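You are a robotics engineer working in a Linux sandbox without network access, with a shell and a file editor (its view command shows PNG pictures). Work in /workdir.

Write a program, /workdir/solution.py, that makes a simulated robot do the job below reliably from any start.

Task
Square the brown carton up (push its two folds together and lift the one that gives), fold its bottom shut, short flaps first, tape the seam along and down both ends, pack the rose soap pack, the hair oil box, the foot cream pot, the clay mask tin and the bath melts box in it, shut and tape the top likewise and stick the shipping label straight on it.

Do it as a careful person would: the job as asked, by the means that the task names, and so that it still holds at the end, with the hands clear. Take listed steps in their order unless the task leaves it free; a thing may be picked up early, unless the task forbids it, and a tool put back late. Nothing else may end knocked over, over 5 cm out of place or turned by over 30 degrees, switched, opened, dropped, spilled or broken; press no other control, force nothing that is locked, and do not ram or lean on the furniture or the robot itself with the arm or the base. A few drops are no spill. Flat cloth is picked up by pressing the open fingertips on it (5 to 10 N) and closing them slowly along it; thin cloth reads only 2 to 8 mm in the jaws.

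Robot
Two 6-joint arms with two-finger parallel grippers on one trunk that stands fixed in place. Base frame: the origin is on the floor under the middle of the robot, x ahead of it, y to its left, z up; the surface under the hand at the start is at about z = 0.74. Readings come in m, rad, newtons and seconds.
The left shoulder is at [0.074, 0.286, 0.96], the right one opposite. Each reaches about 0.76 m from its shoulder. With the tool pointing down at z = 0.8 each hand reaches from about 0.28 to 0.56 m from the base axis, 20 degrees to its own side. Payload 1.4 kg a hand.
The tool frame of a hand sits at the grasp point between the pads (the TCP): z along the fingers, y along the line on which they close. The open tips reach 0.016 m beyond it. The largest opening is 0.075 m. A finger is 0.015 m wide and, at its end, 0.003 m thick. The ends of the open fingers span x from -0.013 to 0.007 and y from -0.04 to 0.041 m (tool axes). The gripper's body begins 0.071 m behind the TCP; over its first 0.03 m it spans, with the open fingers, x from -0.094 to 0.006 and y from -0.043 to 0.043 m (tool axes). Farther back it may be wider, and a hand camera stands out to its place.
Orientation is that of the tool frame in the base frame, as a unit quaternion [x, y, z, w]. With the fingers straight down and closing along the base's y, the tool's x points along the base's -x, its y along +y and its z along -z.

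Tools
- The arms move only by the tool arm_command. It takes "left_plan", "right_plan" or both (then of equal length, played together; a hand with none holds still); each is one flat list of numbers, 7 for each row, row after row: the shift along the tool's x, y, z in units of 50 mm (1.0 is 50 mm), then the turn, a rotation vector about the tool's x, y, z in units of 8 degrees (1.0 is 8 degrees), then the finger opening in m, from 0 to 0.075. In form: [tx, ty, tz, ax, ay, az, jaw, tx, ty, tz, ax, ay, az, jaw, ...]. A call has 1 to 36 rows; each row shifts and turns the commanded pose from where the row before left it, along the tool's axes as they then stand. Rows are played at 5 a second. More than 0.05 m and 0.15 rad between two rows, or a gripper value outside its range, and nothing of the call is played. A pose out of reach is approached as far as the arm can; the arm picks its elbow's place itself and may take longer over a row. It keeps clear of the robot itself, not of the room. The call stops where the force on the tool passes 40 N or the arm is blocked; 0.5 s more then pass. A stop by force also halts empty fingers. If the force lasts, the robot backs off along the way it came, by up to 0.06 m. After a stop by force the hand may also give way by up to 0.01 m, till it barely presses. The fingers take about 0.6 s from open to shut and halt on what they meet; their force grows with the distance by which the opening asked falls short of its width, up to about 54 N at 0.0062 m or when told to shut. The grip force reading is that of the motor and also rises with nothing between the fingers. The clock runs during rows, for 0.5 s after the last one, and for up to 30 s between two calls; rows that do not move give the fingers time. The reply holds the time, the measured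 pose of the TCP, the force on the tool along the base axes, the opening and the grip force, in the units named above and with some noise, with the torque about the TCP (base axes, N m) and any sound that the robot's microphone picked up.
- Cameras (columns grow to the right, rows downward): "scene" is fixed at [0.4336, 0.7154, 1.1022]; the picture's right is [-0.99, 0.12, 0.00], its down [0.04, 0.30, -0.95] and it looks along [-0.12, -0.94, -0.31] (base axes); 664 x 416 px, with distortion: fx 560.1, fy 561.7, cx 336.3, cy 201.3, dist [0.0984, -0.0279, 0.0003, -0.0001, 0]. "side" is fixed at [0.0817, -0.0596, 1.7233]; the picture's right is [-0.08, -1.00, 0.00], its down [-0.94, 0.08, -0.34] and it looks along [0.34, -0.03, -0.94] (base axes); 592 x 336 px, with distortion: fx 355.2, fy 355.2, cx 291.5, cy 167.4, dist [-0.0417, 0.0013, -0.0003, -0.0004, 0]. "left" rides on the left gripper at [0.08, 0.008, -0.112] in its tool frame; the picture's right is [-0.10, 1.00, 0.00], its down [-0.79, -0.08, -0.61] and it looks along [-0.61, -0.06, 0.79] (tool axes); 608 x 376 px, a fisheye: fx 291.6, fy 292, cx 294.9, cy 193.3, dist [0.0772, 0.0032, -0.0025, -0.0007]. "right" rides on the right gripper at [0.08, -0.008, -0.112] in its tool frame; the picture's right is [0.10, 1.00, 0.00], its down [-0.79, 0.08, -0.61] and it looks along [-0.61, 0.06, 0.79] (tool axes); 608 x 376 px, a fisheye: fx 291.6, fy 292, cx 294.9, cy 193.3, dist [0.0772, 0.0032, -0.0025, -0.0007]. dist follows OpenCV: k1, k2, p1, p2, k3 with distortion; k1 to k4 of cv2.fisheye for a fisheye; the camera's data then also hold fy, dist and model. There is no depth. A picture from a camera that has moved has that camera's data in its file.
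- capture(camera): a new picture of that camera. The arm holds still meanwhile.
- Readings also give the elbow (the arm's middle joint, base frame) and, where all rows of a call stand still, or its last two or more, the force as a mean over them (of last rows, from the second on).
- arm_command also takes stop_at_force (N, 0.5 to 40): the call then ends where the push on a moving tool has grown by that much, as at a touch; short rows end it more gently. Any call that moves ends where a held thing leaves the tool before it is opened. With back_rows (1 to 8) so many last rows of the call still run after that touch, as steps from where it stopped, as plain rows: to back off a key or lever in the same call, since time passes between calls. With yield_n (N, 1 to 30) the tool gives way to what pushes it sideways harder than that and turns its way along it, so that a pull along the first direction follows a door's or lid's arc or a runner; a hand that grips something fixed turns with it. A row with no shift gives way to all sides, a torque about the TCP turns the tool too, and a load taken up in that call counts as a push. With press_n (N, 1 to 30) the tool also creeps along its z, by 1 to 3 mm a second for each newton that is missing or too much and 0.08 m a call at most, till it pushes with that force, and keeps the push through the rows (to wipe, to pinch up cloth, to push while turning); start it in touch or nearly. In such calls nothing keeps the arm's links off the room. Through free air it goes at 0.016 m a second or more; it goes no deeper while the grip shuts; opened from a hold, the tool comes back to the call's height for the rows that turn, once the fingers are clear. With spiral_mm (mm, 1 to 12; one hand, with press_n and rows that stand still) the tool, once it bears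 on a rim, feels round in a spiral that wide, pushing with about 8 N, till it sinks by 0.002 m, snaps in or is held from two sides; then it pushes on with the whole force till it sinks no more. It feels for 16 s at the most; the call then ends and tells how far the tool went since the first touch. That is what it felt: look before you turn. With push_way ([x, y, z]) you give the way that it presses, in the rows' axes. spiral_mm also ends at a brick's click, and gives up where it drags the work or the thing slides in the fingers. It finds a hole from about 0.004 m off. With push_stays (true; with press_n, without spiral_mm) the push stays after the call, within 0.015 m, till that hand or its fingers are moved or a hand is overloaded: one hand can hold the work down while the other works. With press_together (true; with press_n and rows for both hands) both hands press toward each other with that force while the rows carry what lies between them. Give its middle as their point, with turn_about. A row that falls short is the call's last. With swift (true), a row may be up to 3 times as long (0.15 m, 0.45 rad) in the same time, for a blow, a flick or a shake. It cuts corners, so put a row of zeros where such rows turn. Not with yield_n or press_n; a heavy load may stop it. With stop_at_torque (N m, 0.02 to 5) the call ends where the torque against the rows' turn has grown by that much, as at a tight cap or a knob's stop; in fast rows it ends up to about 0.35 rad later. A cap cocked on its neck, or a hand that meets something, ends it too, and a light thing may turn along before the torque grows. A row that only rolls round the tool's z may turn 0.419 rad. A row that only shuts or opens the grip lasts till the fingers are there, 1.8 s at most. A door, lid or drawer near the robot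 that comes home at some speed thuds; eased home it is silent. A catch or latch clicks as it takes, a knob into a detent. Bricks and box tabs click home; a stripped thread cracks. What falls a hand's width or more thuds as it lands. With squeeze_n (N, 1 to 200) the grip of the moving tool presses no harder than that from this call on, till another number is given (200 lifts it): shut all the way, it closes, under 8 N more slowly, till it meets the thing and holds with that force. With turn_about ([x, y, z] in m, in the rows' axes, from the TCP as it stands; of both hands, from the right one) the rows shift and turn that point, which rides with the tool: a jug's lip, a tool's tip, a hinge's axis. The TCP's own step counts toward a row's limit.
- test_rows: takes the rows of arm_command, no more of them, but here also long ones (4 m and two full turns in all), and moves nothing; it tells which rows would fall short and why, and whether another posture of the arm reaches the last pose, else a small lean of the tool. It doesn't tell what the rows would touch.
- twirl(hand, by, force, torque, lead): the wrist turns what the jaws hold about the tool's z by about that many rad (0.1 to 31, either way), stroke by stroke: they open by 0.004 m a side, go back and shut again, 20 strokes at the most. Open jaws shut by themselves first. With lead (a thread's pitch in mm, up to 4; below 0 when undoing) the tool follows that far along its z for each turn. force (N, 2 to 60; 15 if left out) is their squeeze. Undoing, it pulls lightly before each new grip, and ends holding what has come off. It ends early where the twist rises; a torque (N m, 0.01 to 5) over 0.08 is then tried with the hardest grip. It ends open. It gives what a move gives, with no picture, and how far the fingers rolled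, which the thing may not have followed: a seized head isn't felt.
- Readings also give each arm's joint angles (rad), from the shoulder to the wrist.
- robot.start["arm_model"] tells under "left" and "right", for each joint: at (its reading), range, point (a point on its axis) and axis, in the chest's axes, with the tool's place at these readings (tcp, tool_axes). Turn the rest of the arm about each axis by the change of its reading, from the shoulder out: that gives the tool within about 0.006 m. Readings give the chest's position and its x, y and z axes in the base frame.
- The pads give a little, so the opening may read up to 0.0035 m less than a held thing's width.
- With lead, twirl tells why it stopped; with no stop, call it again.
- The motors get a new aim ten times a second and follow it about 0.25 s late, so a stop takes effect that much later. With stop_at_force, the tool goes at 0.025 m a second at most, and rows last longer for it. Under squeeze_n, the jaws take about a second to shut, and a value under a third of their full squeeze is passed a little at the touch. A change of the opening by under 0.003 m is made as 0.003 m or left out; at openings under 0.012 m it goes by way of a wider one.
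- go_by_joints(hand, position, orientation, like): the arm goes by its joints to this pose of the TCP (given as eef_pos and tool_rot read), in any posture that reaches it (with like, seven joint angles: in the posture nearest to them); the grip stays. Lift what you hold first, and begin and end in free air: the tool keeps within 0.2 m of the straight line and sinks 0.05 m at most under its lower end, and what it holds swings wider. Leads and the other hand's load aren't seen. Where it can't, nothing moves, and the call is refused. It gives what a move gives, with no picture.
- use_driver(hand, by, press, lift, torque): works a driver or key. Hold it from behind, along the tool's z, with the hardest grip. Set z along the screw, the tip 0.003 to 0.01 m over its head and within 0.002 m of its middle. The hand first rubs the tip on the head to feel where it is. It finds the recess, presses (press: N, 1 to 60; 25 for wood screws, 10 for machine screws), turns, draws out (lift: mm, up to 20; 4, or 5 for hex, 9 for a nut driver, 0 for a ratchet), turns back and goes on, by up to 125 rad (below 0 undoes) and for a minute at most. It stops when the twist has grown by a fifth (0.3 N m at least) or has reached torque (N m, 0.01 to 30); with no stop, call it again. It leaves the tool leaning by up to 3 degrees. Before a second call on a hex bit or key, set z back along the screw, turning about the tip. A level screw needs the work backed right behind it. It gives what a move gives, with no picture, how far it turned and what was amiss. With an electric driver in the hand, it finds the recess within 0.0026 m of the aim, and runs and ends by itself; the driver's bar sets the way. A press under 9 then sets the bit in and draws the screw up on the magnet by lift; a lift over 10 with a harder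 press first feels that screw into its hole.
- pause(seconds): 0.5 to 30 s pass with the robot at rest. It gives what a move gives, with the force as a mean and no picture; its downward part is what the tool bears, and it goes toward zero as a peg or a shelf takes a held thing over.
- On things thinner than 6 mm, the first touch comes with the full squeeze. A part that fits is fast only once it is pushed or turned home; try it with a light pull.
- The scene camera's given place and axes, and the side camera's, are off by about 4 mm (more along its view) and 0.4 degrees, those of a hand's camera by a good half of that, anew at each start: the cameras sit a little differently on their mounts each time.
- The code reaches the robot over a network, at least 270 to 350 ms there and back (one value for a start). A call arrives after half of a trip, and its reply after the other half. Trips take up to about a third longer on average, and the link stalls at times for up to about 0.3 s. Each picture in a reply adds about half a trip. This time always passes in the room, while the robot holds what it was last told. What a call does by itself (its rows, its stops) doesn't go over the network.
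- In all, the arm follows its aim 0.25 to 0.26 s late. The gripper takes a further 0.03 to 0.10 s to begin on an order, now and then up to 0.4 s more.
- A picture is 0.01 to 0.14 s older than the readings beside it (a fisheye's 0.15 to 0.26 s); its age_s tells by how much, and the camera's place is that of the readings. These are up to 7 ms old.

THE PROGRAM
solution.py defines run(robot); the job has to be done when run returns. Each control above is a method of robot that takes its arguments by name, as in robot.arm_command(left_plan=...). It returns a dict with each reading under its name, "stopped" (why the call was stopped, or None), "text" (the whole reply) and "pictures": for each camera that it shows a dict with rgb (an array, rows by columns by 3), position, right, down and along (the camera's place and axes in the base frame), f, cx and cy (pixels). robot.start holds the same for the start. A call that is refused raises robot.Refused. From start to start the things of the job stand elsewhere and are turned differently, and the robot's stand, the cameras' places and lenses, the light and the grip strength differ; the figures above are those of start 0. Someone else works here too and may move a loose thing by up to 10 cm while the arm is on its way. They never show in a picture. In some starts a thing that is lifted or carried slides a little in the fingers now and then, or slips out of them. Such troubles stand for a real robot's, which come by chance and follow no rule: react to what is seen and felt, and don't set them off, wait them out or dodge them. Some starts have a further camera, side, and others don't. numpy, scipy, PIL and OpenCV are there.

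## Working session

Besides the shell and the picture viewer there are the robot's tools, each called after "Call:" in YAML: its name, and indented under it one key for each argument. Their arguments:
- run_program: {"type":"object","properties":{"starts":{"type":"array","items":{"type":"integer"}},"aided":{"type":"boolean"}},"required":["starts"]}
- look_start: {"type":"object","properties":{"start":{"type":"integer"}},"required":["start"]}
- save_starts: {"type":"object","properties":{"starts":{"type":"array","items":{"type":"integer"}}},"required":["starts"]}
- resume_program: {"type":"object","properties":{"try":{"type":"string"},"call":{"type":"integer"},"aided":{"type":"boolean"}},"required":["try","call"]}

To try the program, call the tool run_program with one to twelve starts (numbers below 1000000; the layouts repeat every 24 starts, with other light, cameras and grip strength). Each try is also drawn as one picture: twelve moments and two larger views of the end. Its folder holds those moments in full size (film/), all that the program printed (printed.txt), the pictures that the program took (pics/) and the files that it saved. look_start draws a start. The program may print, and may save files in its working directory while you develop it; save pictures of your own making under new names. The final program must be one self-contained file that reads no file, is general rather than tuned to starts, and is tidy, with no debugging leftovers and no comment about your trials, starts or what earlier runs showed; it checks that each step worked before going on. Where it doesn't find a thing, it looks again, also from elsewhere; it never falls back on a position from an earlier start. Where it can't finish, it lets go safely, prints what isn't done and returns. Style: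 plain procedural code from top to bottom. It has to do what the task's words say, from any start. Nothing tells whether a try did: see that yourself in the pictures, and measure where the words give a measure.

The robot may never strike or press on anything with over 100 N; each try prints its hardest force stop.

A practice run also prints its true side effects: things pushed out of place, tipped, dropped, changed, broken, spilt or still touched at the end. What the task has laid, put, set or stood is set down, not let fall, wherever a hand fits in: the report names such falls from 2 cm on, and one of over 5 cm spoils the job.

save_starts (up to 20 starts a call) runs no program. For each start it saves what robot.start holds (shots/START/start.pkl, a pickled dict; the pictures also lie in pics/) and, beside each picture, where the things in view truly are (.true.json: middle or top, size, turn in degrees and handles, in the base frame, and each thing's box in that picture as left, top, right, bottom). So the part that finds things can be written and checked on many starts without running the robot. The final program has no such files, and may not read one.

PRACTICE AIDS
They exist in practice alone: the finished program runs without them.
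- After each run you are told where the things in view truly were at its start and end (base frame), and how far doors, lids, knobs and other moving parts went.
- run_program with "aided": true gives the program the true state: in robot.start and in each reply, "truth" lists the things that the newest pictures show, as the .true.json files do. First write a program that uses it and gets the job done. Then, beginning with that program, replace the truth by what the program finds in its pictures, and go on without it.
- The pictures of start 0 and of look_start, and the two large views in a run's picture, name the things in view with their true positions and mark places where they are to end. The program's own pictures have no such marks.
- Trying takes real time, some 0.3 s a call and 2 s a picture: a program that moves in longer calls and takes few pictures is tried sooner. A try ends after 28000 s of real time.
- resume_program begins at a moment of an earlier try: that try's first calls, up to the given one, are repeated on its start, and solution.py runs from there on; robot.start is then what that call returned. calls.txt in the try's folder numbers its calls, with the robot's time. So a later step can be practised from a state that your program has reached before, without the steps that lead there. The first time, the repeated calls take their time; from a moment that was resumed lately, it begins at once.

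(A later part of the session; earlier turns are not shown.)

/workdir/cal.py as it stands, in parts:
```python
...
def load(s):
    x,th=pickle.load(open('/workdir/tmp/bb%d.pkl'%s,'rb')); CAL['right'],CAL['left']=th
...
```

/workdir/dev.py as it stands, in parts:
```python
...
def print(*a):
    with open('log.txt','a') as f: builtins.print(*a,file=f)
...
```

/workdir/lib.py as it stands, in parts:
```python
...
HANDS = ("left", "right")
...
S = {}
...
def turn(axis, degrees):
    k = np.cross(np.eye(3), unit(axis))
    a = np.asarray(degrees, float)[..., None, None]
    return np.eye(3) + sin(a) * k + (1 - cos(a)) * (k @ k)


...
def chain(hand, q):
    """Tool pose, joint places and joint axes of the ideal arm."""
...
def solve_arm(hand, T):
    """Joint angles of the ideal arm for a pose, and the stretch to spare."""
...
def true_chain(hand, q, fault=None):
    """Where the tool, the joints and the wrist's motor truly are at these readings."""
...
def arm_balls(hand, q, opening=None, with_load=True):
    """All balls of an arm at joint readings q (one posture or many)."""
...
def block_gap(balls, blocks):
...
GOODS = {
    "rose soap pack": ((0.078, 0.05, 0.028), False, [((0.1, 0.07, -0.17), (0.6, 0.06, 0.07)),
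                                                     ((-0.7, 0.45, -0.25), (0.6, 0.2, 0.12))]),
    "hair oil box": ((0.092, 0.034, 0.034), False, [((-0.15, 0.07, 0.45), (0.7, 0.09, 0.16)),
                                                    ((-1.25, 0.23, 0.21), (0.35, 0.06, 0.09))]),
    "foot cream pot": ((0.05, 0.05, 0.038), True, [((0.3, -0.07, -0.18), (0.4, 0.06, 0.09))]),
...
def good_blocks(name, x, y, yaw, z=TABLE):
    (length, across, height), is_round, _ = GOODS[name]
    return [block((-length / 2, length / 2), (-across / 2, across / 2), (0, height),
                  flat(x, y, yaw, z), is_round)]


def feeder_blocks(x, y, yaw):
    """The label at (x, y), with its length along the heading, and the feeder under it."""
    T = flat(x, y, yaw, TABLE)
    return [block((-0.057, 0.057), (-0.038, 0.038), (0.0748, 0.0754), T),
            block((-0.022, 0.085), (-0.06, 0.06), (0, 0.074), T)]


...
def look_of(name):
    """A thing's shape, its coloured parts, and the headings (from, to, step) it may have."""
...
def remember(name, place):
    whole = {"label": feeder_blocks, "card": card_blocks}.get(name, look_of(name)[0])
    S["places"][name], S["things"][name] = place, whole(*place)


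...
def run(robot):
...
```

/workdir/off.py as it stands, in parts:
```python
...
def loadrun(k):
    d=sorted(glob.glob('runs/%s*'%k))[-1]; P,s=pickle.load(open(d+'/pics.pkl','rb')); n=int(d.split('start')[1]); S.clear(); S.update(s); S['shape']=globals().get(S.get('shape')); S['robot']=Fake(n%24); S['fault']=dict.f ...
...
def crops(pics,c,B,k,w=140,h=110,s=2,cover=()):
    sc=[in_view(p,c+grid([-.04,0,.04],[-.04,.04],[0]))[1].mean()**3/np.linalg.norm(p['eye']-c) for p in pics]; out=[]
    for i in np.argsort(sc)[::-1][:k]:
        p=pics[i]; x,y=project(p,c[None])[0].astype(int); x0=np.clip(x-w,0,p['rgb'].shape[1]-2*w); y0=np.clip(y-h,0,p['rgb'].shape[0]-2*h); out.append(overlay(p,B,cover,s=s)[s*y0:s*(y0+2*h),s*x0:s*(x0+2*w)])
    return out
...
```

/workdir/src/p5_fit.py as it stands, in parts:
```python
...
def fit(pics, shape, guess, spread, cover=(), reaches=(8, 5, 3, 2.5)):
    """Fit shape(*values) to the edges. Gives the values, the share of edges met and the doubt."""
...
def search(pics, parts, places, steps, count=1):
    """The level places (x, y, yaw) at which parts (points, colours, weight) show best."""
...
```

```bash
cd /workdir; f(){ echo "#### $1"; grep -v "^travel\|roll \|calibrate\|true \|held\|choose" runs/$1/log.txt | awk "/^== $2 /{p=1} /^== $3 /{p=0} p" | cut -c1-${W:-170} | head -${N:-60}; }; f 109_start41 0 1 | grep -v seen;  N=45 f 109_start41 7 9; N=22 W=220 f 109_start29 11 12; cat src/p9b_stand.py
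```

```text
#### 109_start41
== 0 at call 67 t=189 find the things
gather bath melts box 0.010 shift_good ('right', array([ 0.533,  0.081, 90.   ]))
   [82] STOPPED touch
   off [ 3.  1. -1.]
gather clay mask tin 0.018 drag_good ('left', array([ 0.39 , -0.142, -0.   ]))
[94] dragged t=263 | l 371 -130 771 F 0 0 1 w0.0 | r 241 -421 1030 F 1 -1 1 w74.9
gather clay mask tin 0.015 drag_good ('left', array([ 0.382, -0.123, -0.   ]))
[106] dragged t=282 | l 387 -121 781 F 2 -6 8 w0.0 | r 241 -421 1030 F 1 1 0 w74.9
gather clay mask tin 0.013 shift_good ('right', array([  0.533,  -0.194, 330.   ]))
   [127] STOPPED touch
   off [7. 2. 1.]
#### 109_start41
== 7 at call 512 t=1004 open its top
pack rose soap pack [24 28] 0.018 ('shift_good', 'left', array([  0.333,   0.006, 150.   ]))
   seen rose soap pack [  0.309  -0.048 107.704] 0.42 err 5 -19 yaw 0.7
   seen rose soap pack [  0.303  -0.029 107.609] 0.68 err -1 0 yaw 0.6
TROUBLE [527] a thing has slipped from the fingers
   seen [  0.369  -0.253 -59.232  90.359  -1.478 -40.407 -18.424 -43.689] 0.85 err -2 -1 yaw 0.8 sh 89 fT=-18 lT=-37 rT=-37
pack rose soap pack [24 28] 0.024 None
   seen rose soap pack [  0.309  -0.007 130.114] 0.56 err -1 1 yaw 1.1
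   seen rose soap pack [ 0.305 -0.025 38.198] 0.14 err -5 -17 yaw -0.8
   seen rose soap pack [  0.318   0.002 129.266] 0.26 err 8 10 yaw 0.3
   seen rose soap pack [  0.309  -0.007 129.137] 0.65 err -1 1 yaw 0.1
   seen [  0.368  -0.252 -59.273  90.291  -1.688 -37.574 -18.891 -43.021] 0.80 err -2 1 yaw 0.7 sh 89 fT=-18 lT=-37 rT=-37
   [566] STOPPED touch
   off [ 1. -0.  3.]
     good (array([52., 31., 21.]), 0, 0)
== 8 at call 571 t=1111 pack the rose soap pack
pack hair oil box [20 24] 0.027 None
   seen hair oil box [  0.365   0.089 153.784] 0.71 err -3 0 yaw -0.2
   UNREACHABLE right [  52.   77.   15.  109.   90. -179.] -1.08
TROUBLE [575] a place is out of reach of the right arm
   seen [  0.369  -0.253 -59.236  90.201  -1.437 -40.572 -18.463 -43.703] 0.83 err -2 -1 yaw 0.8 sh 89 fT=-18 lT=-37 rT=-37
pack hair oil box [20 24] 0.027 None
   seen hair oil box [  0.367   0.088 153.637] 0.56 err -1 -1 yaw -0.4
   UNREACHABLE right [ 52.  77.  15. 110.  90. 180.] -1.09
TROUBLE [583] a place is out of reach of the right arm
   seen [  0.369  -0.253 -59.199  90.135  -1.454 -40.169 -18.498 -43.79 ] 0.84 err -2 -1 yaw 0.8 sh 89 fT=-18 lT=-37 rT=-37
pack hair oil box [20 24] 0.027 None
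   seen hair oil box [  0.366   0.087 153.669] 0.85 err -2 -2 yaw -0.3
   UNREACHABLE right [  52.   77.   15.  109.   90. -179.] -1.08
TROUBLE [591] a place is out of reach of the right arm
#### 109_start29
== 11 at call 590 t=1112 pack the clay mask tin
pack bath melts box [28 32] 0.011 None
   seen bath melts box [ 0.544 -0.038 47.358] 0.15 err 9 -12 yaw -26.6
   seen bath melts box [  0.534  -0.023 164.531] 0.59 err -1 3 yaw 0.5
   seen bath melts box [  0.536  -0.024 164.518] 0.69 err 1 2 yaw 0.5
   [605] STOPPED stopped in row 1 (right hand): the force on the tool passed its limit at 40 N (the readings are from
   seen bath melts box [  0.536  -0.024 164.53 ] 0.70 err 1 2 yaw 0.5
   [619] STOPPED stopped in row 1 (right hand): the force on the tool passed its limit at 40 N (the readings are from
   seen bath melts box [  0.536  -0.024 -15.263] 0.71 err 1 2 yaw 0.7
   [630] STOPPED stopped in row 4 (right hand): the force on the tool passed its limit at 40 N (the readings are from
   seen [  0.435  -0.254 -63.031  91.37   -4.741 -36.978 -17.901 -40.441] 0.86 err 1 -1 yaw -0.0 sh 89 bT=-4 fT=-17 lT=-39 rT=-35
pack bath melts box [28 32] 0.009 ('shift_good', 'left', array([ 0.352,  0.137, 30.   ]))
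   seen bath melts box [  0.534  -0.03  -23.094] 0.53 err -3 2 yaw 0.9
   [653] STOPPED touch
   off [4. 3. 3.]
pack bath melts box [28 32] 0.031 None
   seen bath melts box [ 0.36   0.139 32.646] 0.87 err 1 1 yaw 0.6
   seen [  0.435  -0.255 -63.579  91.647  -4.185 -36.61  -17.126 -41.083] 0.79 err 1 -2 yaw -0.6 sh 89 bT=-4 fT=-17 lT=-39 rT=-35
   [683] STOPPED touch
   off [ 0. -1. -2.]
     good (array([ 56., -30.,  25.]), -2, 0)
# ------------------------------------------------------- standing the carton up

def flap_grip(hinge, yaw, rise, slant=35, s=-0.04, reach=0.053, back=0.0):
    """The left hand, from the left, on a long flap that rises by some degrees from pointing at the robot."""
    u, v, _ = turn(Z, yaw).T
    along = sin(rise) * Z - cos(rise) * v
    z = cos(slant) * u - sin(slant) * along
    return frame(hinge + s * u + reach * along - back * z, pointing(z, -along))


def work_place(best_x, elbow_room=0.0):
    """A free place for the standing carton, near to where both hands reach it best."""
    places = grid(np.arange(0.33, 0.5, 0.01), np.arange(-0.24 if elbow_room else -0.22, -0.08, 0.01), [-66, -62, -58, -54, -50])
    floor = grid(np.linspace(-0.11, 0.11, 9), np.linspace(-0.08, 0.08, 7), [TABLE + 0.02], [0])
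    balls = put(flat(*places.T), floor)
    crowding = np.maximum(0.025 - block_gap(balls, all_but("carton")), 0)
    overhang = np.maximum(S["edge"] - balls[..., 0].min(1) - 0.02, 0)
    cramped = np.maximum(-0.04 - apply(inverse(flat(*places.T)), arm_base("left"))[:, 1], 0)
    cost = (((places - [best_x, -0.17, -58]) / [0.04, 0.08, 8]) ** 2).sum(1)
    cost += (crowding / 0.008) ** 2 + (overhang / 0.008) ** 2 + (cramped / 0.02) ** 2
    goods = [b for name in GOODS for b in S["things"].get(name, [])]
    cost += (np.maximum(elbow_room - block_gap(balls, goods), 0) / 0.025) ** 2
    return places[np.argmin(cost)]


def astray():
    return np.linalg.norm((S["places"]["carton"][:3] - S["work place"]) * [1, 1, 0.004]) > 0.04


def stand_up(x, y, yaw):
    """Take the lying carton by its upper flap, let it hang from that and set it down."""
    S["work place"], how = np.array([x, y, yaw]), []

    def grip_at(rise, slant, drop=0.0, back=0.0):
        shear = S["places"]["carton"][3]
        height = 0.005 + 0.15 * sin(shear) - drop * 0.053 * sin(rise)
        return flap_grip(at(0.15 * cos(shear), -HALF_HEIGHT, height), S["places"]["carton"][2],
                         rise, slant, back=back)

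    def gripping(*way):
        return [grip_at(*way, 1, 0.09), grip_at(*way, 1), grip_at(*way)]

    def hovers():
        how[:] = choose("left", gripping, grid([25, 32, 40], [35, 28, 42]), 0.07, ("carton",), 0.012)[0]
        return {"left": grip_at(*how, 1, 0.09)}

    park("right")
    approach(hovers, 0.07)
    rise, slant = how
    go("left", grip_at(*how, 1))
    for opening, drop in ((0.04, 0.5), (0.012, 0)):
        S["jaw"]["left"] = opening
        move(left=grip_at(*how, drop), step=0.006)
    grip("left", 0.0)
    #D show("pinch"); tru()
    first, shear = S["places"]["carton"][2:]
    start = at(0.15 * cos(shear), -HALF_HEIGHT, 0.005 + 0.15 * sin(shear))
    end = apply(flat(x, y, yaw, TABLE), [0.075 * cos(shear), HALF_WIDTH + BOARD / 2, hinge_height()])

    def lift(part):
        high = (1 - part) * at(0.15 * cos(shear), 0, hinge_height() + 0.074) + part * (end + 0.074 * Z)
        return [flap_grip(start + (high - start) * k + 0.02 * sin(180 * k) * Z,
                          first + (yaw - first) * part * k, rise + (110 - rise) * k, slant)
                for k in np.linspace(0.125, 1, 8)]

    part = next((part for part in (0, 0.35, 0.7)
                 if joints_for("left", np.array(lift(part)))[1].min() > 0.08), 1)
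    move(left=lift(part), step=0.02)
    #D log("part", part); show("hanging"); tru()
    move(left=flap_grip(end + 0.06 * Z, yaw, 110, slant), step=0.02)
    move(left=[flap_grip(end + 0.03 * Z, yaw, 103, slant), flap_grip(end + 0.01 * Z, yaw, 95, slant),
               flap_grip(end, yaw, 90, slant)], step=0.012)
    #D show("down"); tru()
    expect(standing, x, y, yaw, shear, 0, 0, 0, 0)
    see_carton("left")


def let_flap_go():
    grip("left", 0.03)
    slide("left", -0.08 * S["aim"]["left"][:3, 2])
```

```bash
cd /workdir; f(){ echo "#### $1"; grep -v "^travel\|roll \|calibrate\|true \|held" runs/$1/log.txt | awk "/^== $2 /{p=1} /^== $3 /{p=0} p" | cut -c1-${W:-170} | head -${N:-60}; }; N=8 f 109_start25 15 16; cat src/p9g_label.py; N=14 f 109_start35 ready5 5;  N=10 f 109_start35 ready15 15; sed -n '598,632p' runs/109_start29/calls.txt | cut -c1-110 | tr '\n' ';'
```

```text
#### 109_start25
== 15 at call 884 t=1559 tape the top
choose left taking [ 1. 65.] ease 0.029
   seen label [  0.664   0.099 -18.464] 0.40 err 2 6 yaw -7.5
   seen label [ 0.675  0.072 79.671] 0.52 err 13 -21 yaw 0.7
choose left taking [-1. 45.] ease -0.193
TROUBLE [888] a place is out of reach of the left arm
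   seen [  0.456  -0.218 -60.653  91.688  59.149  83.967  90.88   83.797] 0.79 err 1 -2 yaw 0.3 sh 88
choose left taking [-1. 45.] ease -0.193
# -------------------------------------------------------------------- labelling

def label_grip(T, lean, side, back=0.0, rise=0.0):
    """The left fingers on the near end of a label that lies in the frame T."""
    z = sin(lean) * X - cos(lean) * Z
    return T @ tip_at([-0.044 - back, 0, rise], pointing(z, side * Y))


def on_feeder():
    return flat(*S["places"]["label"], TABLE + 0.075)


def on_lid():
    return flat(*at(0, -0.035, 0)[:2], S["places"]["carton"][2], TABLE + hinge_height() + 0.003)


def label_shows(hand, T):
    """Whether a hand's camera sees the label lying in a frame."""
    pic = snap(hand)
    points = apply(T, grid(np.linspace(-0.02, 0.05, 8), np.linspace(-0.03, 0.03, 7), [0]))
    score = colour_scores([pic], [likeness(pic, PAPER)], points[None])[0]
    #D log("   label shows %.2f" % score)
    return score > 0.15


def take_label():
    how = []

    def taking(side, lean):
        return [label_grip(on_feeder(), lean, side, *more) for more in ((0.05, 0), (0, 0), (-0.02, 0.08))]

    def hovers():
        how[:] = choose("left", taking, grid([1, -1], [65, 75, 55, 45]), 0.04, ("label",))[0][::-1]
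        return {"left": label_grip(on_feeder(), *how, 0.06, 0.04)}

    park("right")
    approach(hovers, 0.04, "label")
    go("left", label_grip(on_feeder(), *how, 0.045))
    go("left", label_grip(on_feeder(), *how), step=0.012)
    grip("left", 0.0)
    #D show("pinch")
    move(left=label_grip(on_feeder(), *how, -0.04, 0.12), step=0.008)
    if label_shows("left", on_feeder()):
        raise Failed("the label has not come off its feeder")
    return how[1]


def on_label(along, across, rise, push=0):
    """The shut right fingers over the label."""
    return reaching("right", apply(on_lid(), [along, across, rise]), from_near(12), push=-push * Z)


def lay_label(side):
    def lowering(angle, rise=0.0):
        return label_grip(on_lid(), 58, side, 0.103 * (cos(angle) - 1), 0.1 * sin(angle) + rise)

    carry("left", rod((0, 0, 0.03), (0, 0, 0.09), 0.045))
    travel("left", lowering(45, 0.05), exact=False)
    carry("left")
    see_carton("left")
    go("left", lowering(45, 0.015))
    move(left=[lowering(angle) for angle in (42, 30, 18, 5)], step=0.008)
    #D show("lowered"); tru(); label_truth()
    travel("right", on_label(0.04, 0, 0.04), 0.0)
    for along in (0.04, 0.02, 0):
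        move(right=[on_label(along, 0, 0.008), on_label(along, 0, 0.001, 6)], step=0.006)
        if along:
            move(right=on_label(along, 0, 0.008), step=0.006)
    grip("left", 0.014)
    move(left=[shifted(lowering(5), 0.004 * Z - 0.03 * axes()[0]), astride_seam(0.03, s=-0.1)], step=0.008)
    S["jaw"]["left"] = 0.05
    move(left=[astride_seam(0.01, s=-0.093), astride_seam(0, 20, s=-0.093)], step=0.008)
    for across, end in grid([0, 0.024, -0.024], [-0.054, 0.054]):
        move(right=[on_label(0, across, 0.008), on_label(0, across, 0, 8),
                    on_label(end, across, 0, 8), on_label(end, across, 0.008)], step=0.008)
    move(astride_seam(0.05, s=-0.1), on_label(0.04, 0, 0.1))
    #D tru(); label_truth(); snaps(*HANDS)


def stick_label():
    if "label side" not in S or width("left") > 0.004:
        S["label side"] = take_label()
    lay_label(S["label side"])
    see_carton(*HANDS)
    if not label_shows("right", on_lid()):
        raise Failed("the label is not on the lid")


#### 109_start35
== ready5 at call 267 t=543 
   seen gun [ 0.649 -0.469 32.331] 0.77 err 146 32 yaw -0.7
TROUBLE [279] a thing has slipped from the fingers
   seen [  0.381  -0.164 -55.753  89.767  52.625  84.385  49.976  84.246] 0.86 err 0 -1 yaw -0.8 sh 89 bB=52 fB=52 lB=87 rB=87
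[291] astride t=592 | l 328 -88 917 F -1 0 17 w69.8 | r 243 -420 1030 F 1 -1 -1 w0.0
   seen [  0.38   -0.161 -55.979  89.887  83.925  85.32   84.923  84.035] 0.76 err -1 3 yaw -1.0 sh 89
choose right viewing [ 0.  0. 35.] ease 0.027
   seen gun [ 0.652 -0.5   31.083] 0.57 err 147 32 yaw 0.1
choose right taking [0.   0.03 0.05] ease 0.018
   seen gun [ 0.651 -0.502 31.352] 0.76 err 146 30 yaw 0.4
== ready5 at call 312 t=618 
   seen gun [ 0.622 -0.445 33.093] 0.77 err 145 33 yaw -0.9
   in hand [ 0.002 -0.    -0.003  0.719  0.561 -0.811] 0.64
   wall is off by 1.7
#### 109_start35
== ready15 at call 767 t=1374 
   seen gun [ 0.622 -0.449 32.918] 0.75 err 145 33 yaw -0.1
TROUBLE [779] a thing has slipped from the fingers
   seen [  0.419  -0.219 -60.305  90.564  52.82   93.839  51.681  84.99 ] 0.87 err 1 -2 yaw -0.3 sh 89 bT=52 fT=52 lT=87 rT=87
[791] astride t=1425 | l 368 -134 842 F -1 1 16 w69.8 | r 243 -420 1030 F 0 -1 0 w0.0
   seen [  0.416  -0.215 -59.985  90.883  84.601  92.2    90.907  83.621] 0.76 err -2 2 yaw 0.0 sh 89
choose right viewing [ 0.  0. 35.] ease 0.027
   seen gun [ 0.628 -0.46  34.997] 0.63 err 144 41 yaw -0.0
choose right taking [0.    0.    0.025] ease 0.023
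   seen gun [ 0.628 -0.465 33.588] 0.75 err 144 36 yaw -1.4
598 1124.0 s capture;599 1125.7 s arm_command;600 1127.0 s arm_command;601 1128.3 s arm_command;602 1129.9 s arm_command;603 1131.2 s arm_command;604 1132.5 s arm_command;605 1133.8 s arm_command;606 1134.9 s go_by_joints;607 1136.0 s go_by_joints;608 1137.2 s arm_command;609 1138.9 s arm_command;610 1140.2 s arm_command;611 1140.6 s capture;612 1141.2 s capture;613 1141.7 s capture;614 1143.4 s arm_command;615 1144.7 s arm_command;616 1146.3 s arm_command;617 1147.6 s arm_command;618 1148.9 s arm_command;619 1150.0 s arm_command;620 1151.1 s go_by_joints;621 1152.1 s go_by_joints;622 1153.4 s arm_command;623 1155.1 s arm_command;624 1156.4 s arm_command;625 1156.8 s capture;626 1157.3 s capture;627 1157.8 s capture;628 1159.6 s arm_command;629 1160.8 s arm_command;630 1162.7 s arm_command;631 1163.8 s go_by_joints;632 1164.9 s go_by_joints;
```

```bash
cd /workdir; cat > o1.py <<'E'
from off import *
out=[]
pics,n=loadrun('109_start25'); S['things'].pop('label')
for p in [p for p in pics if 884<p['n']<=888][-3:]:
    out+=crops([p],np.array([.662,.093,.815]),feeder_blocks(.662,.093,-11)[:1],1,w=110,h=90)
pics,n=loadrun('109_start37')
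for p in [p for p in pics if 628<p['n']<=636][:2]:
    out+=crops([p],np.array([.532,-.292,.76]),good_blocks('foot cream pot',.532,-.292,0),1,w=110,h=90)
pics,n=loadrun('109_start29')
for p in [p for p in pics if p['n'] in (611,612,613)]:
    out+=crops([p],np.array([.536,-.024,.76]),good_blocks('bath melts box',.535,-.026,164),1,w=110,h=90)
while len(out)%3: out.append(0*out[0])
cv2.imwrite('tmp/a.png',np.vstack([np.hstack(out[i:i+3]) for i in range(0,len(out),3)]))
M=pickle.load(open('runs/109_start29/moves.pkl','rb'))
S.update({k:v for k,v in pickle.load(open('runs/109_start29/mark_11.pkl','rb'))[0].items() if k!='shape'}); remember('bath melts box',np.array([.535,-.026,164]))
for n,h,p,trim,q,w,_ in M:
    if 600<=n<=609:
        B=arm_balls(h,p[-1],0.07); B2=arm_balls(h,q,0.07); print(n,h,len(p),true_chain(h,p[-1])[0][:3,3],true_chain(h,q)[0][:3,3],np.degrees(q).round(),solve_arm(h,chain(h,q)[0])[1].round(3),{k:round(1000*float(block_gap(B2,b))) for k,b in S['things'].items()})
E
python3 o1.py
```

```text
600 right 2 [ 0.528 -0.022  0.816] [ 0.532 -0.02   0.817] [ 35.  54.  63.  38. 112.  46.] 0.047 {'carton': 57, 'card': 196, 'label': 4, 'bath melts box': 25, 'gun': 401}
601 right 2 [ 0.528 -0.022  0.816] [ 0.53  -0.021  0.815] [ 35.  55.  63.  39. 112.  46.] 0.047 {'carton': 56, 'card': 197, 'label': 4, 'bath melts box': 23, 'gun': 399}
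602 right 4 [ 0.534 -0.024  0.766] [ 0.529 -0.029  0.775] [ 34.  59.  64.  36. 112.  45.] 0.049 {'carton': 59, 'card': 182, 'label': 0, 'bath melts box': 0, 'gun': 385}
603 right 2 [ 0.534 -0.024  0.766] [ 0.529 -0.029  0.772] [ 35.  59.  65.  35. 112.  45.] 0.05 {'carton': 60, 'card': 182, 'label': 0, 'bath melts box': 1, 'gun': 386}
604 right 2 [ 0.534 -0.024  0.766] [ 0.528 -0.029  0.767] [ 35.  59.  65.  34. 112.  45.] 0.052 {'carton': 58, 'card': 181, 'label': -4, 'bath melts box': 0, 'gun': 384}
609 right 4 [ 0.524 -0.021  0.854] [ 0.528 -0.022  0.852] [ 35.  52.  60.  45. 113.  45.] 0.042 {'carton': 46, 'card': 213, 'label': 25, 'bath melts box': 60, 'gun': 409}
```

View /workdir/tmp/a.png

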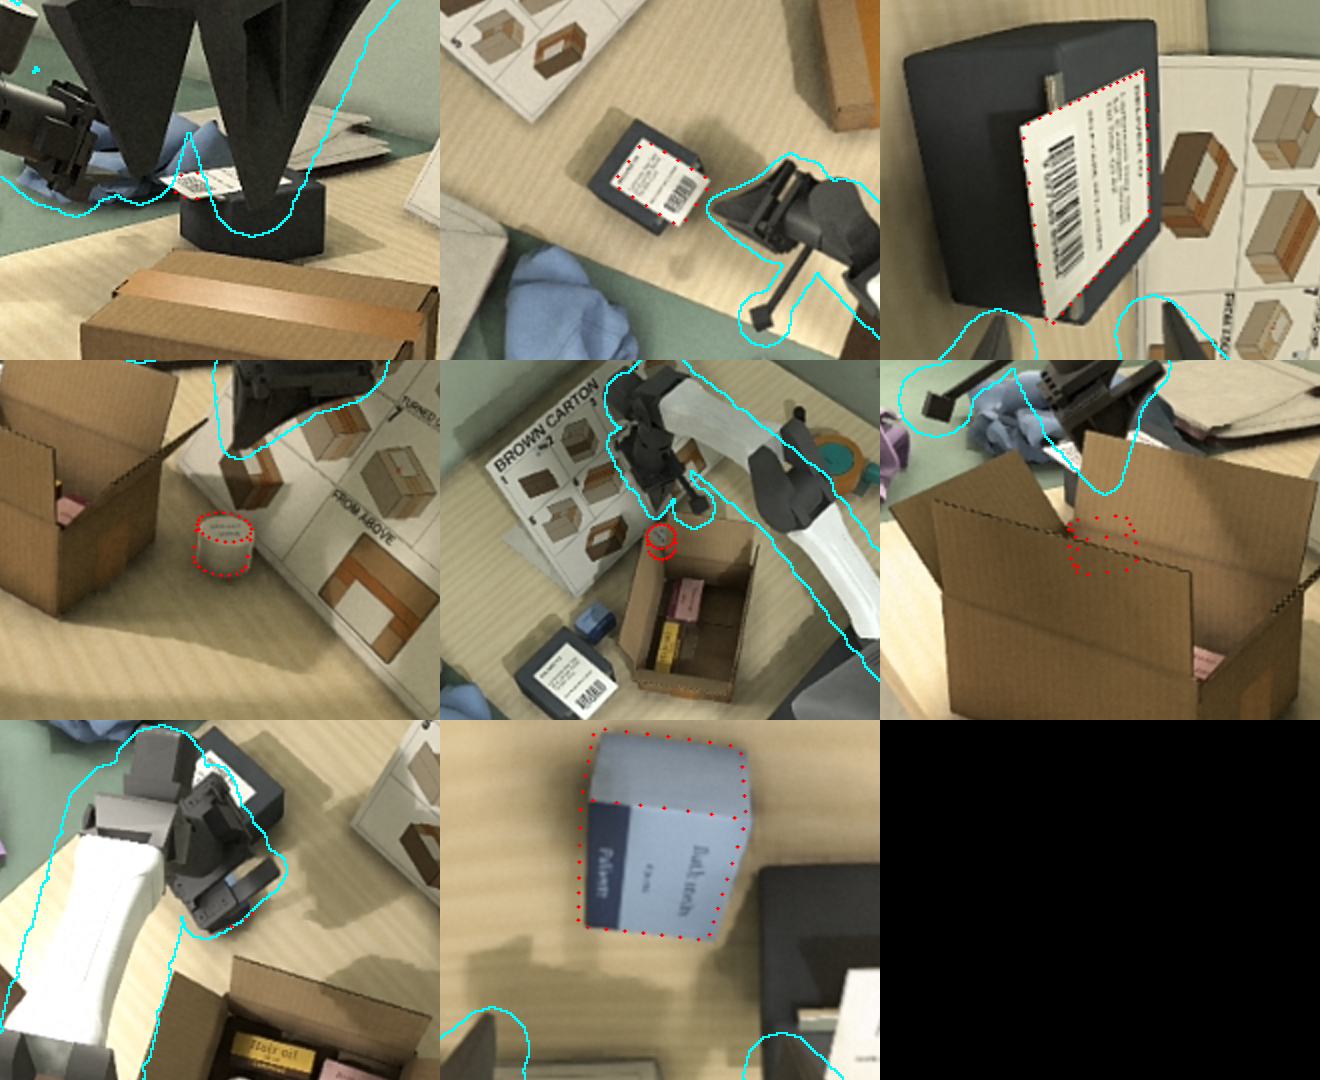

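```bash
cd /workdir; sed -n 71,150p src/p5_fit.py; cat > o2.py <<'E'
from off import *
import multiprocessing as mp
def one(run):
    pics,n=loadrun(run); rng=np.random.default_rng(0); out=[]
    marks=sorted([pickle.load(open(f,'rb')) for f in glob.glob('runs/%s/mark_*.pkl'%run)],key=lambda m:m[1]['n'])
    for i,p in enumerate(pics):
        if p['name'] not in HANDS or p['n']<marks[0][1]['n']: continue
        group=[q for q in pics[max(0,i-2):i] if q['name'] not in HANDS and p['n']-q['n']<=2]+[p]
        if len(group)<2: continue
        m=[m for m in marks if m[1]['n']<=p['n']][-1][0]; T=p['truth']; tip=true_chain(p['name'],p['q'])[0][:3,3]
        for name in (*GOODS,'label'):
            t=T.get({'label':'shipping label'}.get(name,name))
            if not t or name not in m['things'] or np.linalg.norm(tip[:2]-t['centre'][:2])>(0.06 if name in GOODS else 0.12) or p['held'][p['name']] is not None or tip[2]>0.87 or (name=='label' and (len(m['things'])>4 or t['centre'][2]>0.83)): continue
            true=np.r_[t['centre'][:2],t['yaw']+90*(name=='label')]; shape,parts,(a,b,step)=look_of(name); cover=[b for k,v in m['things'].items() if k!=name for b in v]
            r=[]
            for off in (0.003,0.003,0.012,0.025,0.04,0.07):
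                v=true+np.r_[off*turn(Z,rng.uniform(0,360))[0,:2],rng.normal(0,2 if off<0.01 else 15)]
                v,share,_=fit(group,shape,v,(0.015,0.015,step or 0.01),cover,(12,8,5,3,2.5))
                col=search(group,parts,[v],(0,0,0))[0][1]
                r.append('%.2f/%.2f/%d'%(share,col,1000*np.linalg.norm((v-true)[:2])))
            out.append('%s %d %s %s'%(run[-2:],p['n'],name[:4],' '.join(r)))
    return out
with mp.Pool(2) as P:
    for o in P.imap(one,['109_start%d'%k for k in (25,28,29,37,41)]): print('\n'.join(o))
E
OMP_NUM_THREADS=1 python3 o2.py
```

```text
def find_edges(pic, blocks, marks, reach):
    """For each mark the best edge within reach pixels: its pixel, normal and weight."""
    at = project(pic, mark_points(blocks, marks))
    along = unit(project(pic, mark_points(blocks, marks, 0.001)) - at)
    normal = along[:, ::-1] * [1, -1]
    offsets = np.arange(-reach - 1.5, reach + 1.6, 0.5)
    spots = (at[:, None, None] + offsets[:, None, None] * normal[:, None, None]
             + np.arange(-2, 3)[:, None] * along[:, None, None])
    maps = np.float32(spots.reshape(len(at), -1, 2))
    tone = cv2.remap(pic["tone"], maps, None, cv2.INTER_LINEAR).reshape(len(at), -1, 5, 3).mean(2)
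    free = cv2.remap(pic["free"], maps, None, cv2.INTER_NEAREST).reshape(len(at), -1, 5).min(2)
    change = np.linalg.norm((tone[:, 4:] - tone[:, :-4]) * [0.5, 2.2, 1.3], axis=2)
    change *= free[:, 4:] * free[:, :-4]
    before, here, after = change[:, :-2], change[:, 1:-1], change[:, 2:]
    offsets = offsets[3:-3]
    score = (np.minimum(here, 0.3) ** 0.7 * (here >= before) * (here > after)
             * np.exp(-0.85 * (offsets / reach) ** 2))
    best = np.arange(len(at)), score.argmax(1)
    fine = 0.25 * (after - before)[best] / np.maximum((2 * here - after - before)[best], 1e-6)
    weight = np.clip((here[best] - 0.03) / 0.08, 0, 1) * (score[best] > 0)
    return at + normal * (offsets[best[1]] + np.clip(fine, -1, 1))[:, None], normal, weight


def robust_step(misses, v, prior, spread, weights, scale):
    """One Gauss-Newton step that pays little heed to misses well over scale."""
    now = misses(v)
    slopes = np.array([(misses(v + d) - now) * 1000 for d in np.diag(spread) / 1000]).T
    step = np.zeros(len(v))
    for _ in range(6):
        w = weights / (1 + ((now + slopes @ step) / scale) ** 2) / (2.5 * scale) ** 2
        normal = slopes.T @ (slopes * w[:, None]) + np.eye(len(v))
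        step = -np.linalg.solve(normal, slopes.T @ (now * w) + (v - prior) / spread)
    return v + step * spread, now + slopes @ step, spread * np.diag(np.linalg.inv(normal)) ** 0.5


def sightings(pics, blocks, cover, reach):
    """The edges near a shape's own. In close views, millimetres stand in for pixels."""
    found = []
    for k, pic in enumerate(pics):
        marks = edge_marks(pic, blocks, cover)
        if len(marks):
            away = np.median(np.linalg.norm(mark_points(blocks, marks) - pic["eye"], axis=1))
            zoom = np.clip(pic["f"] / away / 1000, 1, 2.5)
            pixels, normals, weights = find_edges(pic, blocks, marks, reach * zoom)
            found.append((k, marks, pixels, normals / zoom, weights))
    return found


def edge_misses(pics, frames, blocks, found):
    return np.concatenate([
        ((project(pics[k], mark_points(blocks, marks), frames[k]) - pixels) * normals).sum(1)
        for k, marks, pixels, normals, _ in found])


def fit(pics, shape, guess, spread, cover=(), reaches=(8, 5, 3, 2.5)):
    """Fit shape(*values) to the edges. Gives the values, the share of edges met and the doubt."""
    v, spread = np.array(guess, float), np.array(spread, float)
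    frames = [pic["T"] for pic in pics]
    for reach in reaches:
        found = sightings(pics, shape(*v), cover, reach)
        if not found:
            return v, 0.0, spread
        weights = np.concatenate([each[-1] for each in found])
        v, left, doubt = robust_step(lambda w: edge_misses(pics, frames, shape(*w), found),
                                     v, np.array(guess), spread, weights, 0.3 * reach)
    return v, (weights * (np.abs(left) < 1.4)).sum() / (len(weights) + 10), doubt


def balance(pics):
    """Take each camera's white from the bare table, which is less red than the carton on it."""
    spots = grid(np.arange(0.3, 0.64, 0.01), np.arange(-0.6, 0.15, 0.01), [TABLE])
    for name in {pic["name"] for pic in pics}:
        tones = np.vstack([pic["tone"][row[seen], column[seen]] for pic in pics
                           for (row, column), seen in [in_view(pic, spots)] if pic["name"] == name])
        reds = np.arange(-0.3, 0.5, 0.005)[:, None]
        wood, carton = (np.abs(tones[:, 1] - reds - more) < 0.025 for more in (0, 0.115))
        tones = tones[wood[np.argmax(wood.sum(1) * carton.sum(1))]]
        S["white"][name] = np.median(tones[tones[:, 0] > np.percentile(tones[:, 0], 40)], 0)


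25 458 rose 0.80/0.47/1 0.80/0.47/1 0.46/0.42/13 0.33/0.37/30 0.31/0.30/42 0.25/0.16/70
25 474 rose 0.80/0.43/0 0.79/0.43/0 0.56/0.31/11 0.18/0.28/24 0.48/0.26/38 0.26/0.08/68
25 496 rose 0.75/0.53/1 0.75/0.53/1 0.75/0.53/1 0.21/0.42/25 0.23/0.14/44 0.23/0.06/62
25 521 hair 0.86/0.26/0 0.86/0.26/0 0.33/0.22/10 0.26/0.17/23 0.13/0.13/39 0.18/0.18/67
25 540 hair 0.84/0.36/2 0.84/0.36/2 0.43/0.36/3 0.57/0.33/26 0.20/0.15/45 0.09/0.13/69
25 569 foot 0.65/0.70/1 0.65/0.71/1 0.66/0.70/1 0.12/0.33/27 0.22/0.14/47 0.10/0.11/64
25 596 clay 0.50/0.34/1 0.52/0.35/1 0.28/0.28/18 0.23/0.22/23 0.09/0.12/36 0.07/0.04/70
25 619 clay 0.59/0.42/2 0.59/0.43/2 0.36/0.40/2 0.17/0.22/27 0.05/0.04/50 0.15/0.04/71
25 645 bath 0.74/0.34/5 0.75/0.34/5 0.36/0.29/1 0.31/0.24/26 0.21/0.15/39 0.31/0.03/63
25 664 bath 0.85/0.42/2 0.85/0.42/2 0.61/0.42/2 0.31/0.31/21 0.16/0.28/37 0.19/0.14/69
25 888 labe 0.84/0.66/1 0.84/0.66/1 0.29/0.56/9 0.24/0.50/23 0.45/0.45/38 0.32/0.22/85
28 61 bath 0.69/0.50/1 0.69/0.50/1 0.68/0.49/1 0.30/0.22/30 0.29/0.20/45 0.11/0.13/69
28 73 bath 0.64/0.50/2 0.65/0.50/2 0.64/0.50/2 0.47/0.52/10 0.12/0.33/37 0.22/0.04/71
28 79 bath 0.67/0.51/2 0.67/0.51/2 0.67/0.51/2 0.35/0.34/32 0.23/0.16/44 0.12/0.03/72
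28 83 bath 0.75/0.47/1 0.77/0.47/1 0.78/0.47/1 0.24/0.29/29 0.24/0.27/42 0.34/0.05/65
28 94 bath 0.79/0.40/1 0.80/0.40/1 0.80/0.40/1 0.18/0.34/21 0.41/0.26/38 0.16/0.05/67
28 99 clay 0.64/0.62/1 0.68/0.62/1 0.66/0.62/1 0.29/0.44/17 0.29/0.15/54 0.12/0.05/56
28 107 clay 0.66/0.71/1 0.64/0.70/1 0.67/0.70/1 0.68/0.71/1 0.19/0.12/46 0.10/0.05/75
28 112 clay 0.64/0.68/0 0.62/0.68/0 0.63/0.67/0 0.40/0.62/8 0.24/0.19/38 0.22/0.05/72
28 120 clay 0.60/0.64/2 0.59/0.63/2 0.60/0.62/2 0.25/0.24/34 0.29/0.16/50 0.16/0.05/67
28 124 clay 0.60/0.62/2 0.61/0.62/2 0.60/0.62/2 0.22/0.33/26 0.22/0.18/39 0.32/0.04/74
28 132 clay 0.69/0.58/2 0.69/0.56/2 0.65/0.55/2 0.26/0.41/18 0.17/0.19/40 0.28/0.05/79
28 537 rose 0.70/0.22/1 0.69/0.22/1 0.39/0.17/11 0.17/0.19/32 0.22/0.13/38 0.22/0.06/77
28 573 hair 0.87/0.35/0 0.87/0.35/0 0.37/0.35/7 0.36/0.14/28 0.22/0.13/38 0.36/0.23/72
28 595 hair 0.79/0.40/1 0.79/0.40/1 0.41/0.37/3 0.32/0.33/23 0.26/0.13/36 0.16/0.13/71
28 621 foot 0.67/0.52/2 0.67/0.52/2 0.67/0.53/2 0.36/0.54/4 0.12/0.27/49 0.11/0.15/73
28 651 clay 0.52/0.31/2 0.50/0.33/2 0.49/0.32/2 0.24/0.12/30 0.05/0.09/39 0.14/0.04/81
29 458 rose 0.72/0.27/0 0.72/0.27/0 0.53/0.28/3 0.37/0.23/19 0.40/0.23/37 0.22/0.10/66
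29 486 hair 0.83/0.39/1 0.83/0.39/1 0.41/0.34/13 0.35/0.28/20 0.42/0.29/39 0.44/0.14/59
29 508 hair 0.79/0.25/2 0.79/0.25/2 0.79/0.25/2 0.22/0.09/29 0.36/0.11/42 0.35/0.13/63
29 538 foot 0.54/0.49/1 0.55/0.49/1 0.53/0.49/1 0.13/0.49/20 0.15/0.34/46 0.09/0.13/69
29 565 clay 0.55/0.35/1 0.55/0.35/2 0.52/0.35/2 0.11/0.22/21 0.18/0.11/39 0.08/0.03/76
29 594 bath 0.67/0.29/2 0.67/0.28/2 0.18/0.24/13 0.09/0.22/24 0.11/0.09/40 0.23/0.02/72
29 598 bath 0.75/0.37/2 0.75/0.37/2 0.75/0.37/2 0.27/0.24/35 0.14/0.10/42 0.25/0.03/79
29 613 bath 0.73/0.37/2 0.73/0.37/2 0.73/0.37/2 0.30/0.29/28 0.14/0.28/43 0.14/0.10/67
29 627 bath 0.76/0.37/2 0.76/0.37/2 0.76/0.37/2 0.39/0.27/14 0.18/0.11/37 0.33/0.03/63
29 640 bath 0.72/0.27/3 0.75/0.27/3 0.72/0.27/3 0.36/0.25/13 0.19/0.13/46 0.47/0.03/74
29 662 bath 0.87/0.36/1 0.86/0.36/1 0.86/0.36/1 0.29/0.31/26 0.26/0.04/46 0.16/0.04/64
29 896 labe 0.88/0.65/3 0.88/0.65/3 0.88/0.65/3 0.33/0.55/20 0.30/0.41/42 0.27/0.32/65
37 68 bath 0.62/0.45/3 0.60/0.45/3 0.27/0.44/9 0.23/0.25/36 0.33/0.29/36 0.14/0.14/62
37 89 foot 0.55/0.58/2 0.54/0.59/2 0.57/0.60/2 0.22/0.47/17 0.34/0.04/49 0.17/0.12/71
37 111 foot 0.66/0.72/2 0.64/0.70/1 0.64/0.73/1 0.21/0.52/20 0.19/0.25/46 0.16/0.11/81
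37 119 foot 0.55/0.59/0 0.54/0.58/0 0.52/0.61/0 0.10/0.28/34 0.20/0.10/50 0.10/0.07/73
37 123 foot 0.55/0.63/0 0.55/0.62/1 0.55/0.63/1 0.43/0.61/7 0.10/0.10/50 0.09/0.06/64
37 530 rose 0.83/0.47/2 0.83/0.47/2 0.83/0.47/2 0.23/0.29/27 0.24/0.29/37 0.27/0.06/58
37 552 rose 0.73/0.36/1 0.73/0.36/1 0.22/0.33/10 0.20/0.19/25 0.28/0.20/42 0.30/0.06/64
37 583 hair 0.83/0.47/0 0.83/0.47/0 0.83/0.47/0 0.25/0.27/20 0.14/0.12/36 0.24/0.05/70
37 602 hair 0.77/0.28/0 0.77/0.28/0 0.21/0.25/16 0.39/0.24/25 0.14/0.21/36 0.25/0.06/70
41 71 bath 0.82/0.54/1 0.81/0.54/1 0.81/0.54/1 0.33/0.43/18 0.28/0.20/50 0.17/0.12/73
41 91 clay 0.67/0.64/1 0.68/0.64/1 0.66/0.65/1 0.25/0.45/18 0.29/0.13/40 0.23/0.04/78
41 98 clay 0.64/0.58/3 0.67/0.56/3 0.64/0.58/3 0.21/0.39/20 0.19/0.14/43 0.21/0.04/70
41 102 clay 0.65/0.52/2 0.58/0.54/2 0.60/0.48/2 0.19/0.29/27 0.16/0.08/40 0.11/0.03/74
41 110 clay 0.64/0.56/1 0.61/0.55/1 0.66/0.56/1 0.24/0.32/24 0.20/0.12/38 0.17/0.05/56
41 115 clay 0.61/0.65/1 0.61/0.65/1 0.63/0.66/1 0.30/0.43/23 0.21/0.09/54 0.25/0.04/57
41 517 rose 0.81/0.31/0 0.81/0.31/0 0.57/0.28/14 0.20/0.23/17 0.11/0.18/39 0.10/0.07/59
41 535 rose 0.81/0.23/0 0.81/0.23/0 0.56/0.25/14 0.13/0.15/27 0.21/0.16/45 0.21/0.07/69
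41 539 rose 0.77/0.20/2 0.79/0.20/2 0.79/0.20/2 0.11/0.15/23 0.22/0.12/48 0.12/0.07/61
41 575 hair 0.84/0.31/2 0.84/0.31/2 0.40/0.25/7 0.22/0.21/23 0.26/0.07/47 0.22/0.05/61
41 583 hair 0.86/0.22/1 0.86/0.22/1 0.32/0.17/15 0.16/0.08/27 0.29/0.15/41 0.33/0.15/71
41 591 hair 0.85/0.35/2 0.85/0.35/2 0.43/0.28/6 0.27/0.22/28 0.19/0.23/40 0.17/0.04/68
```

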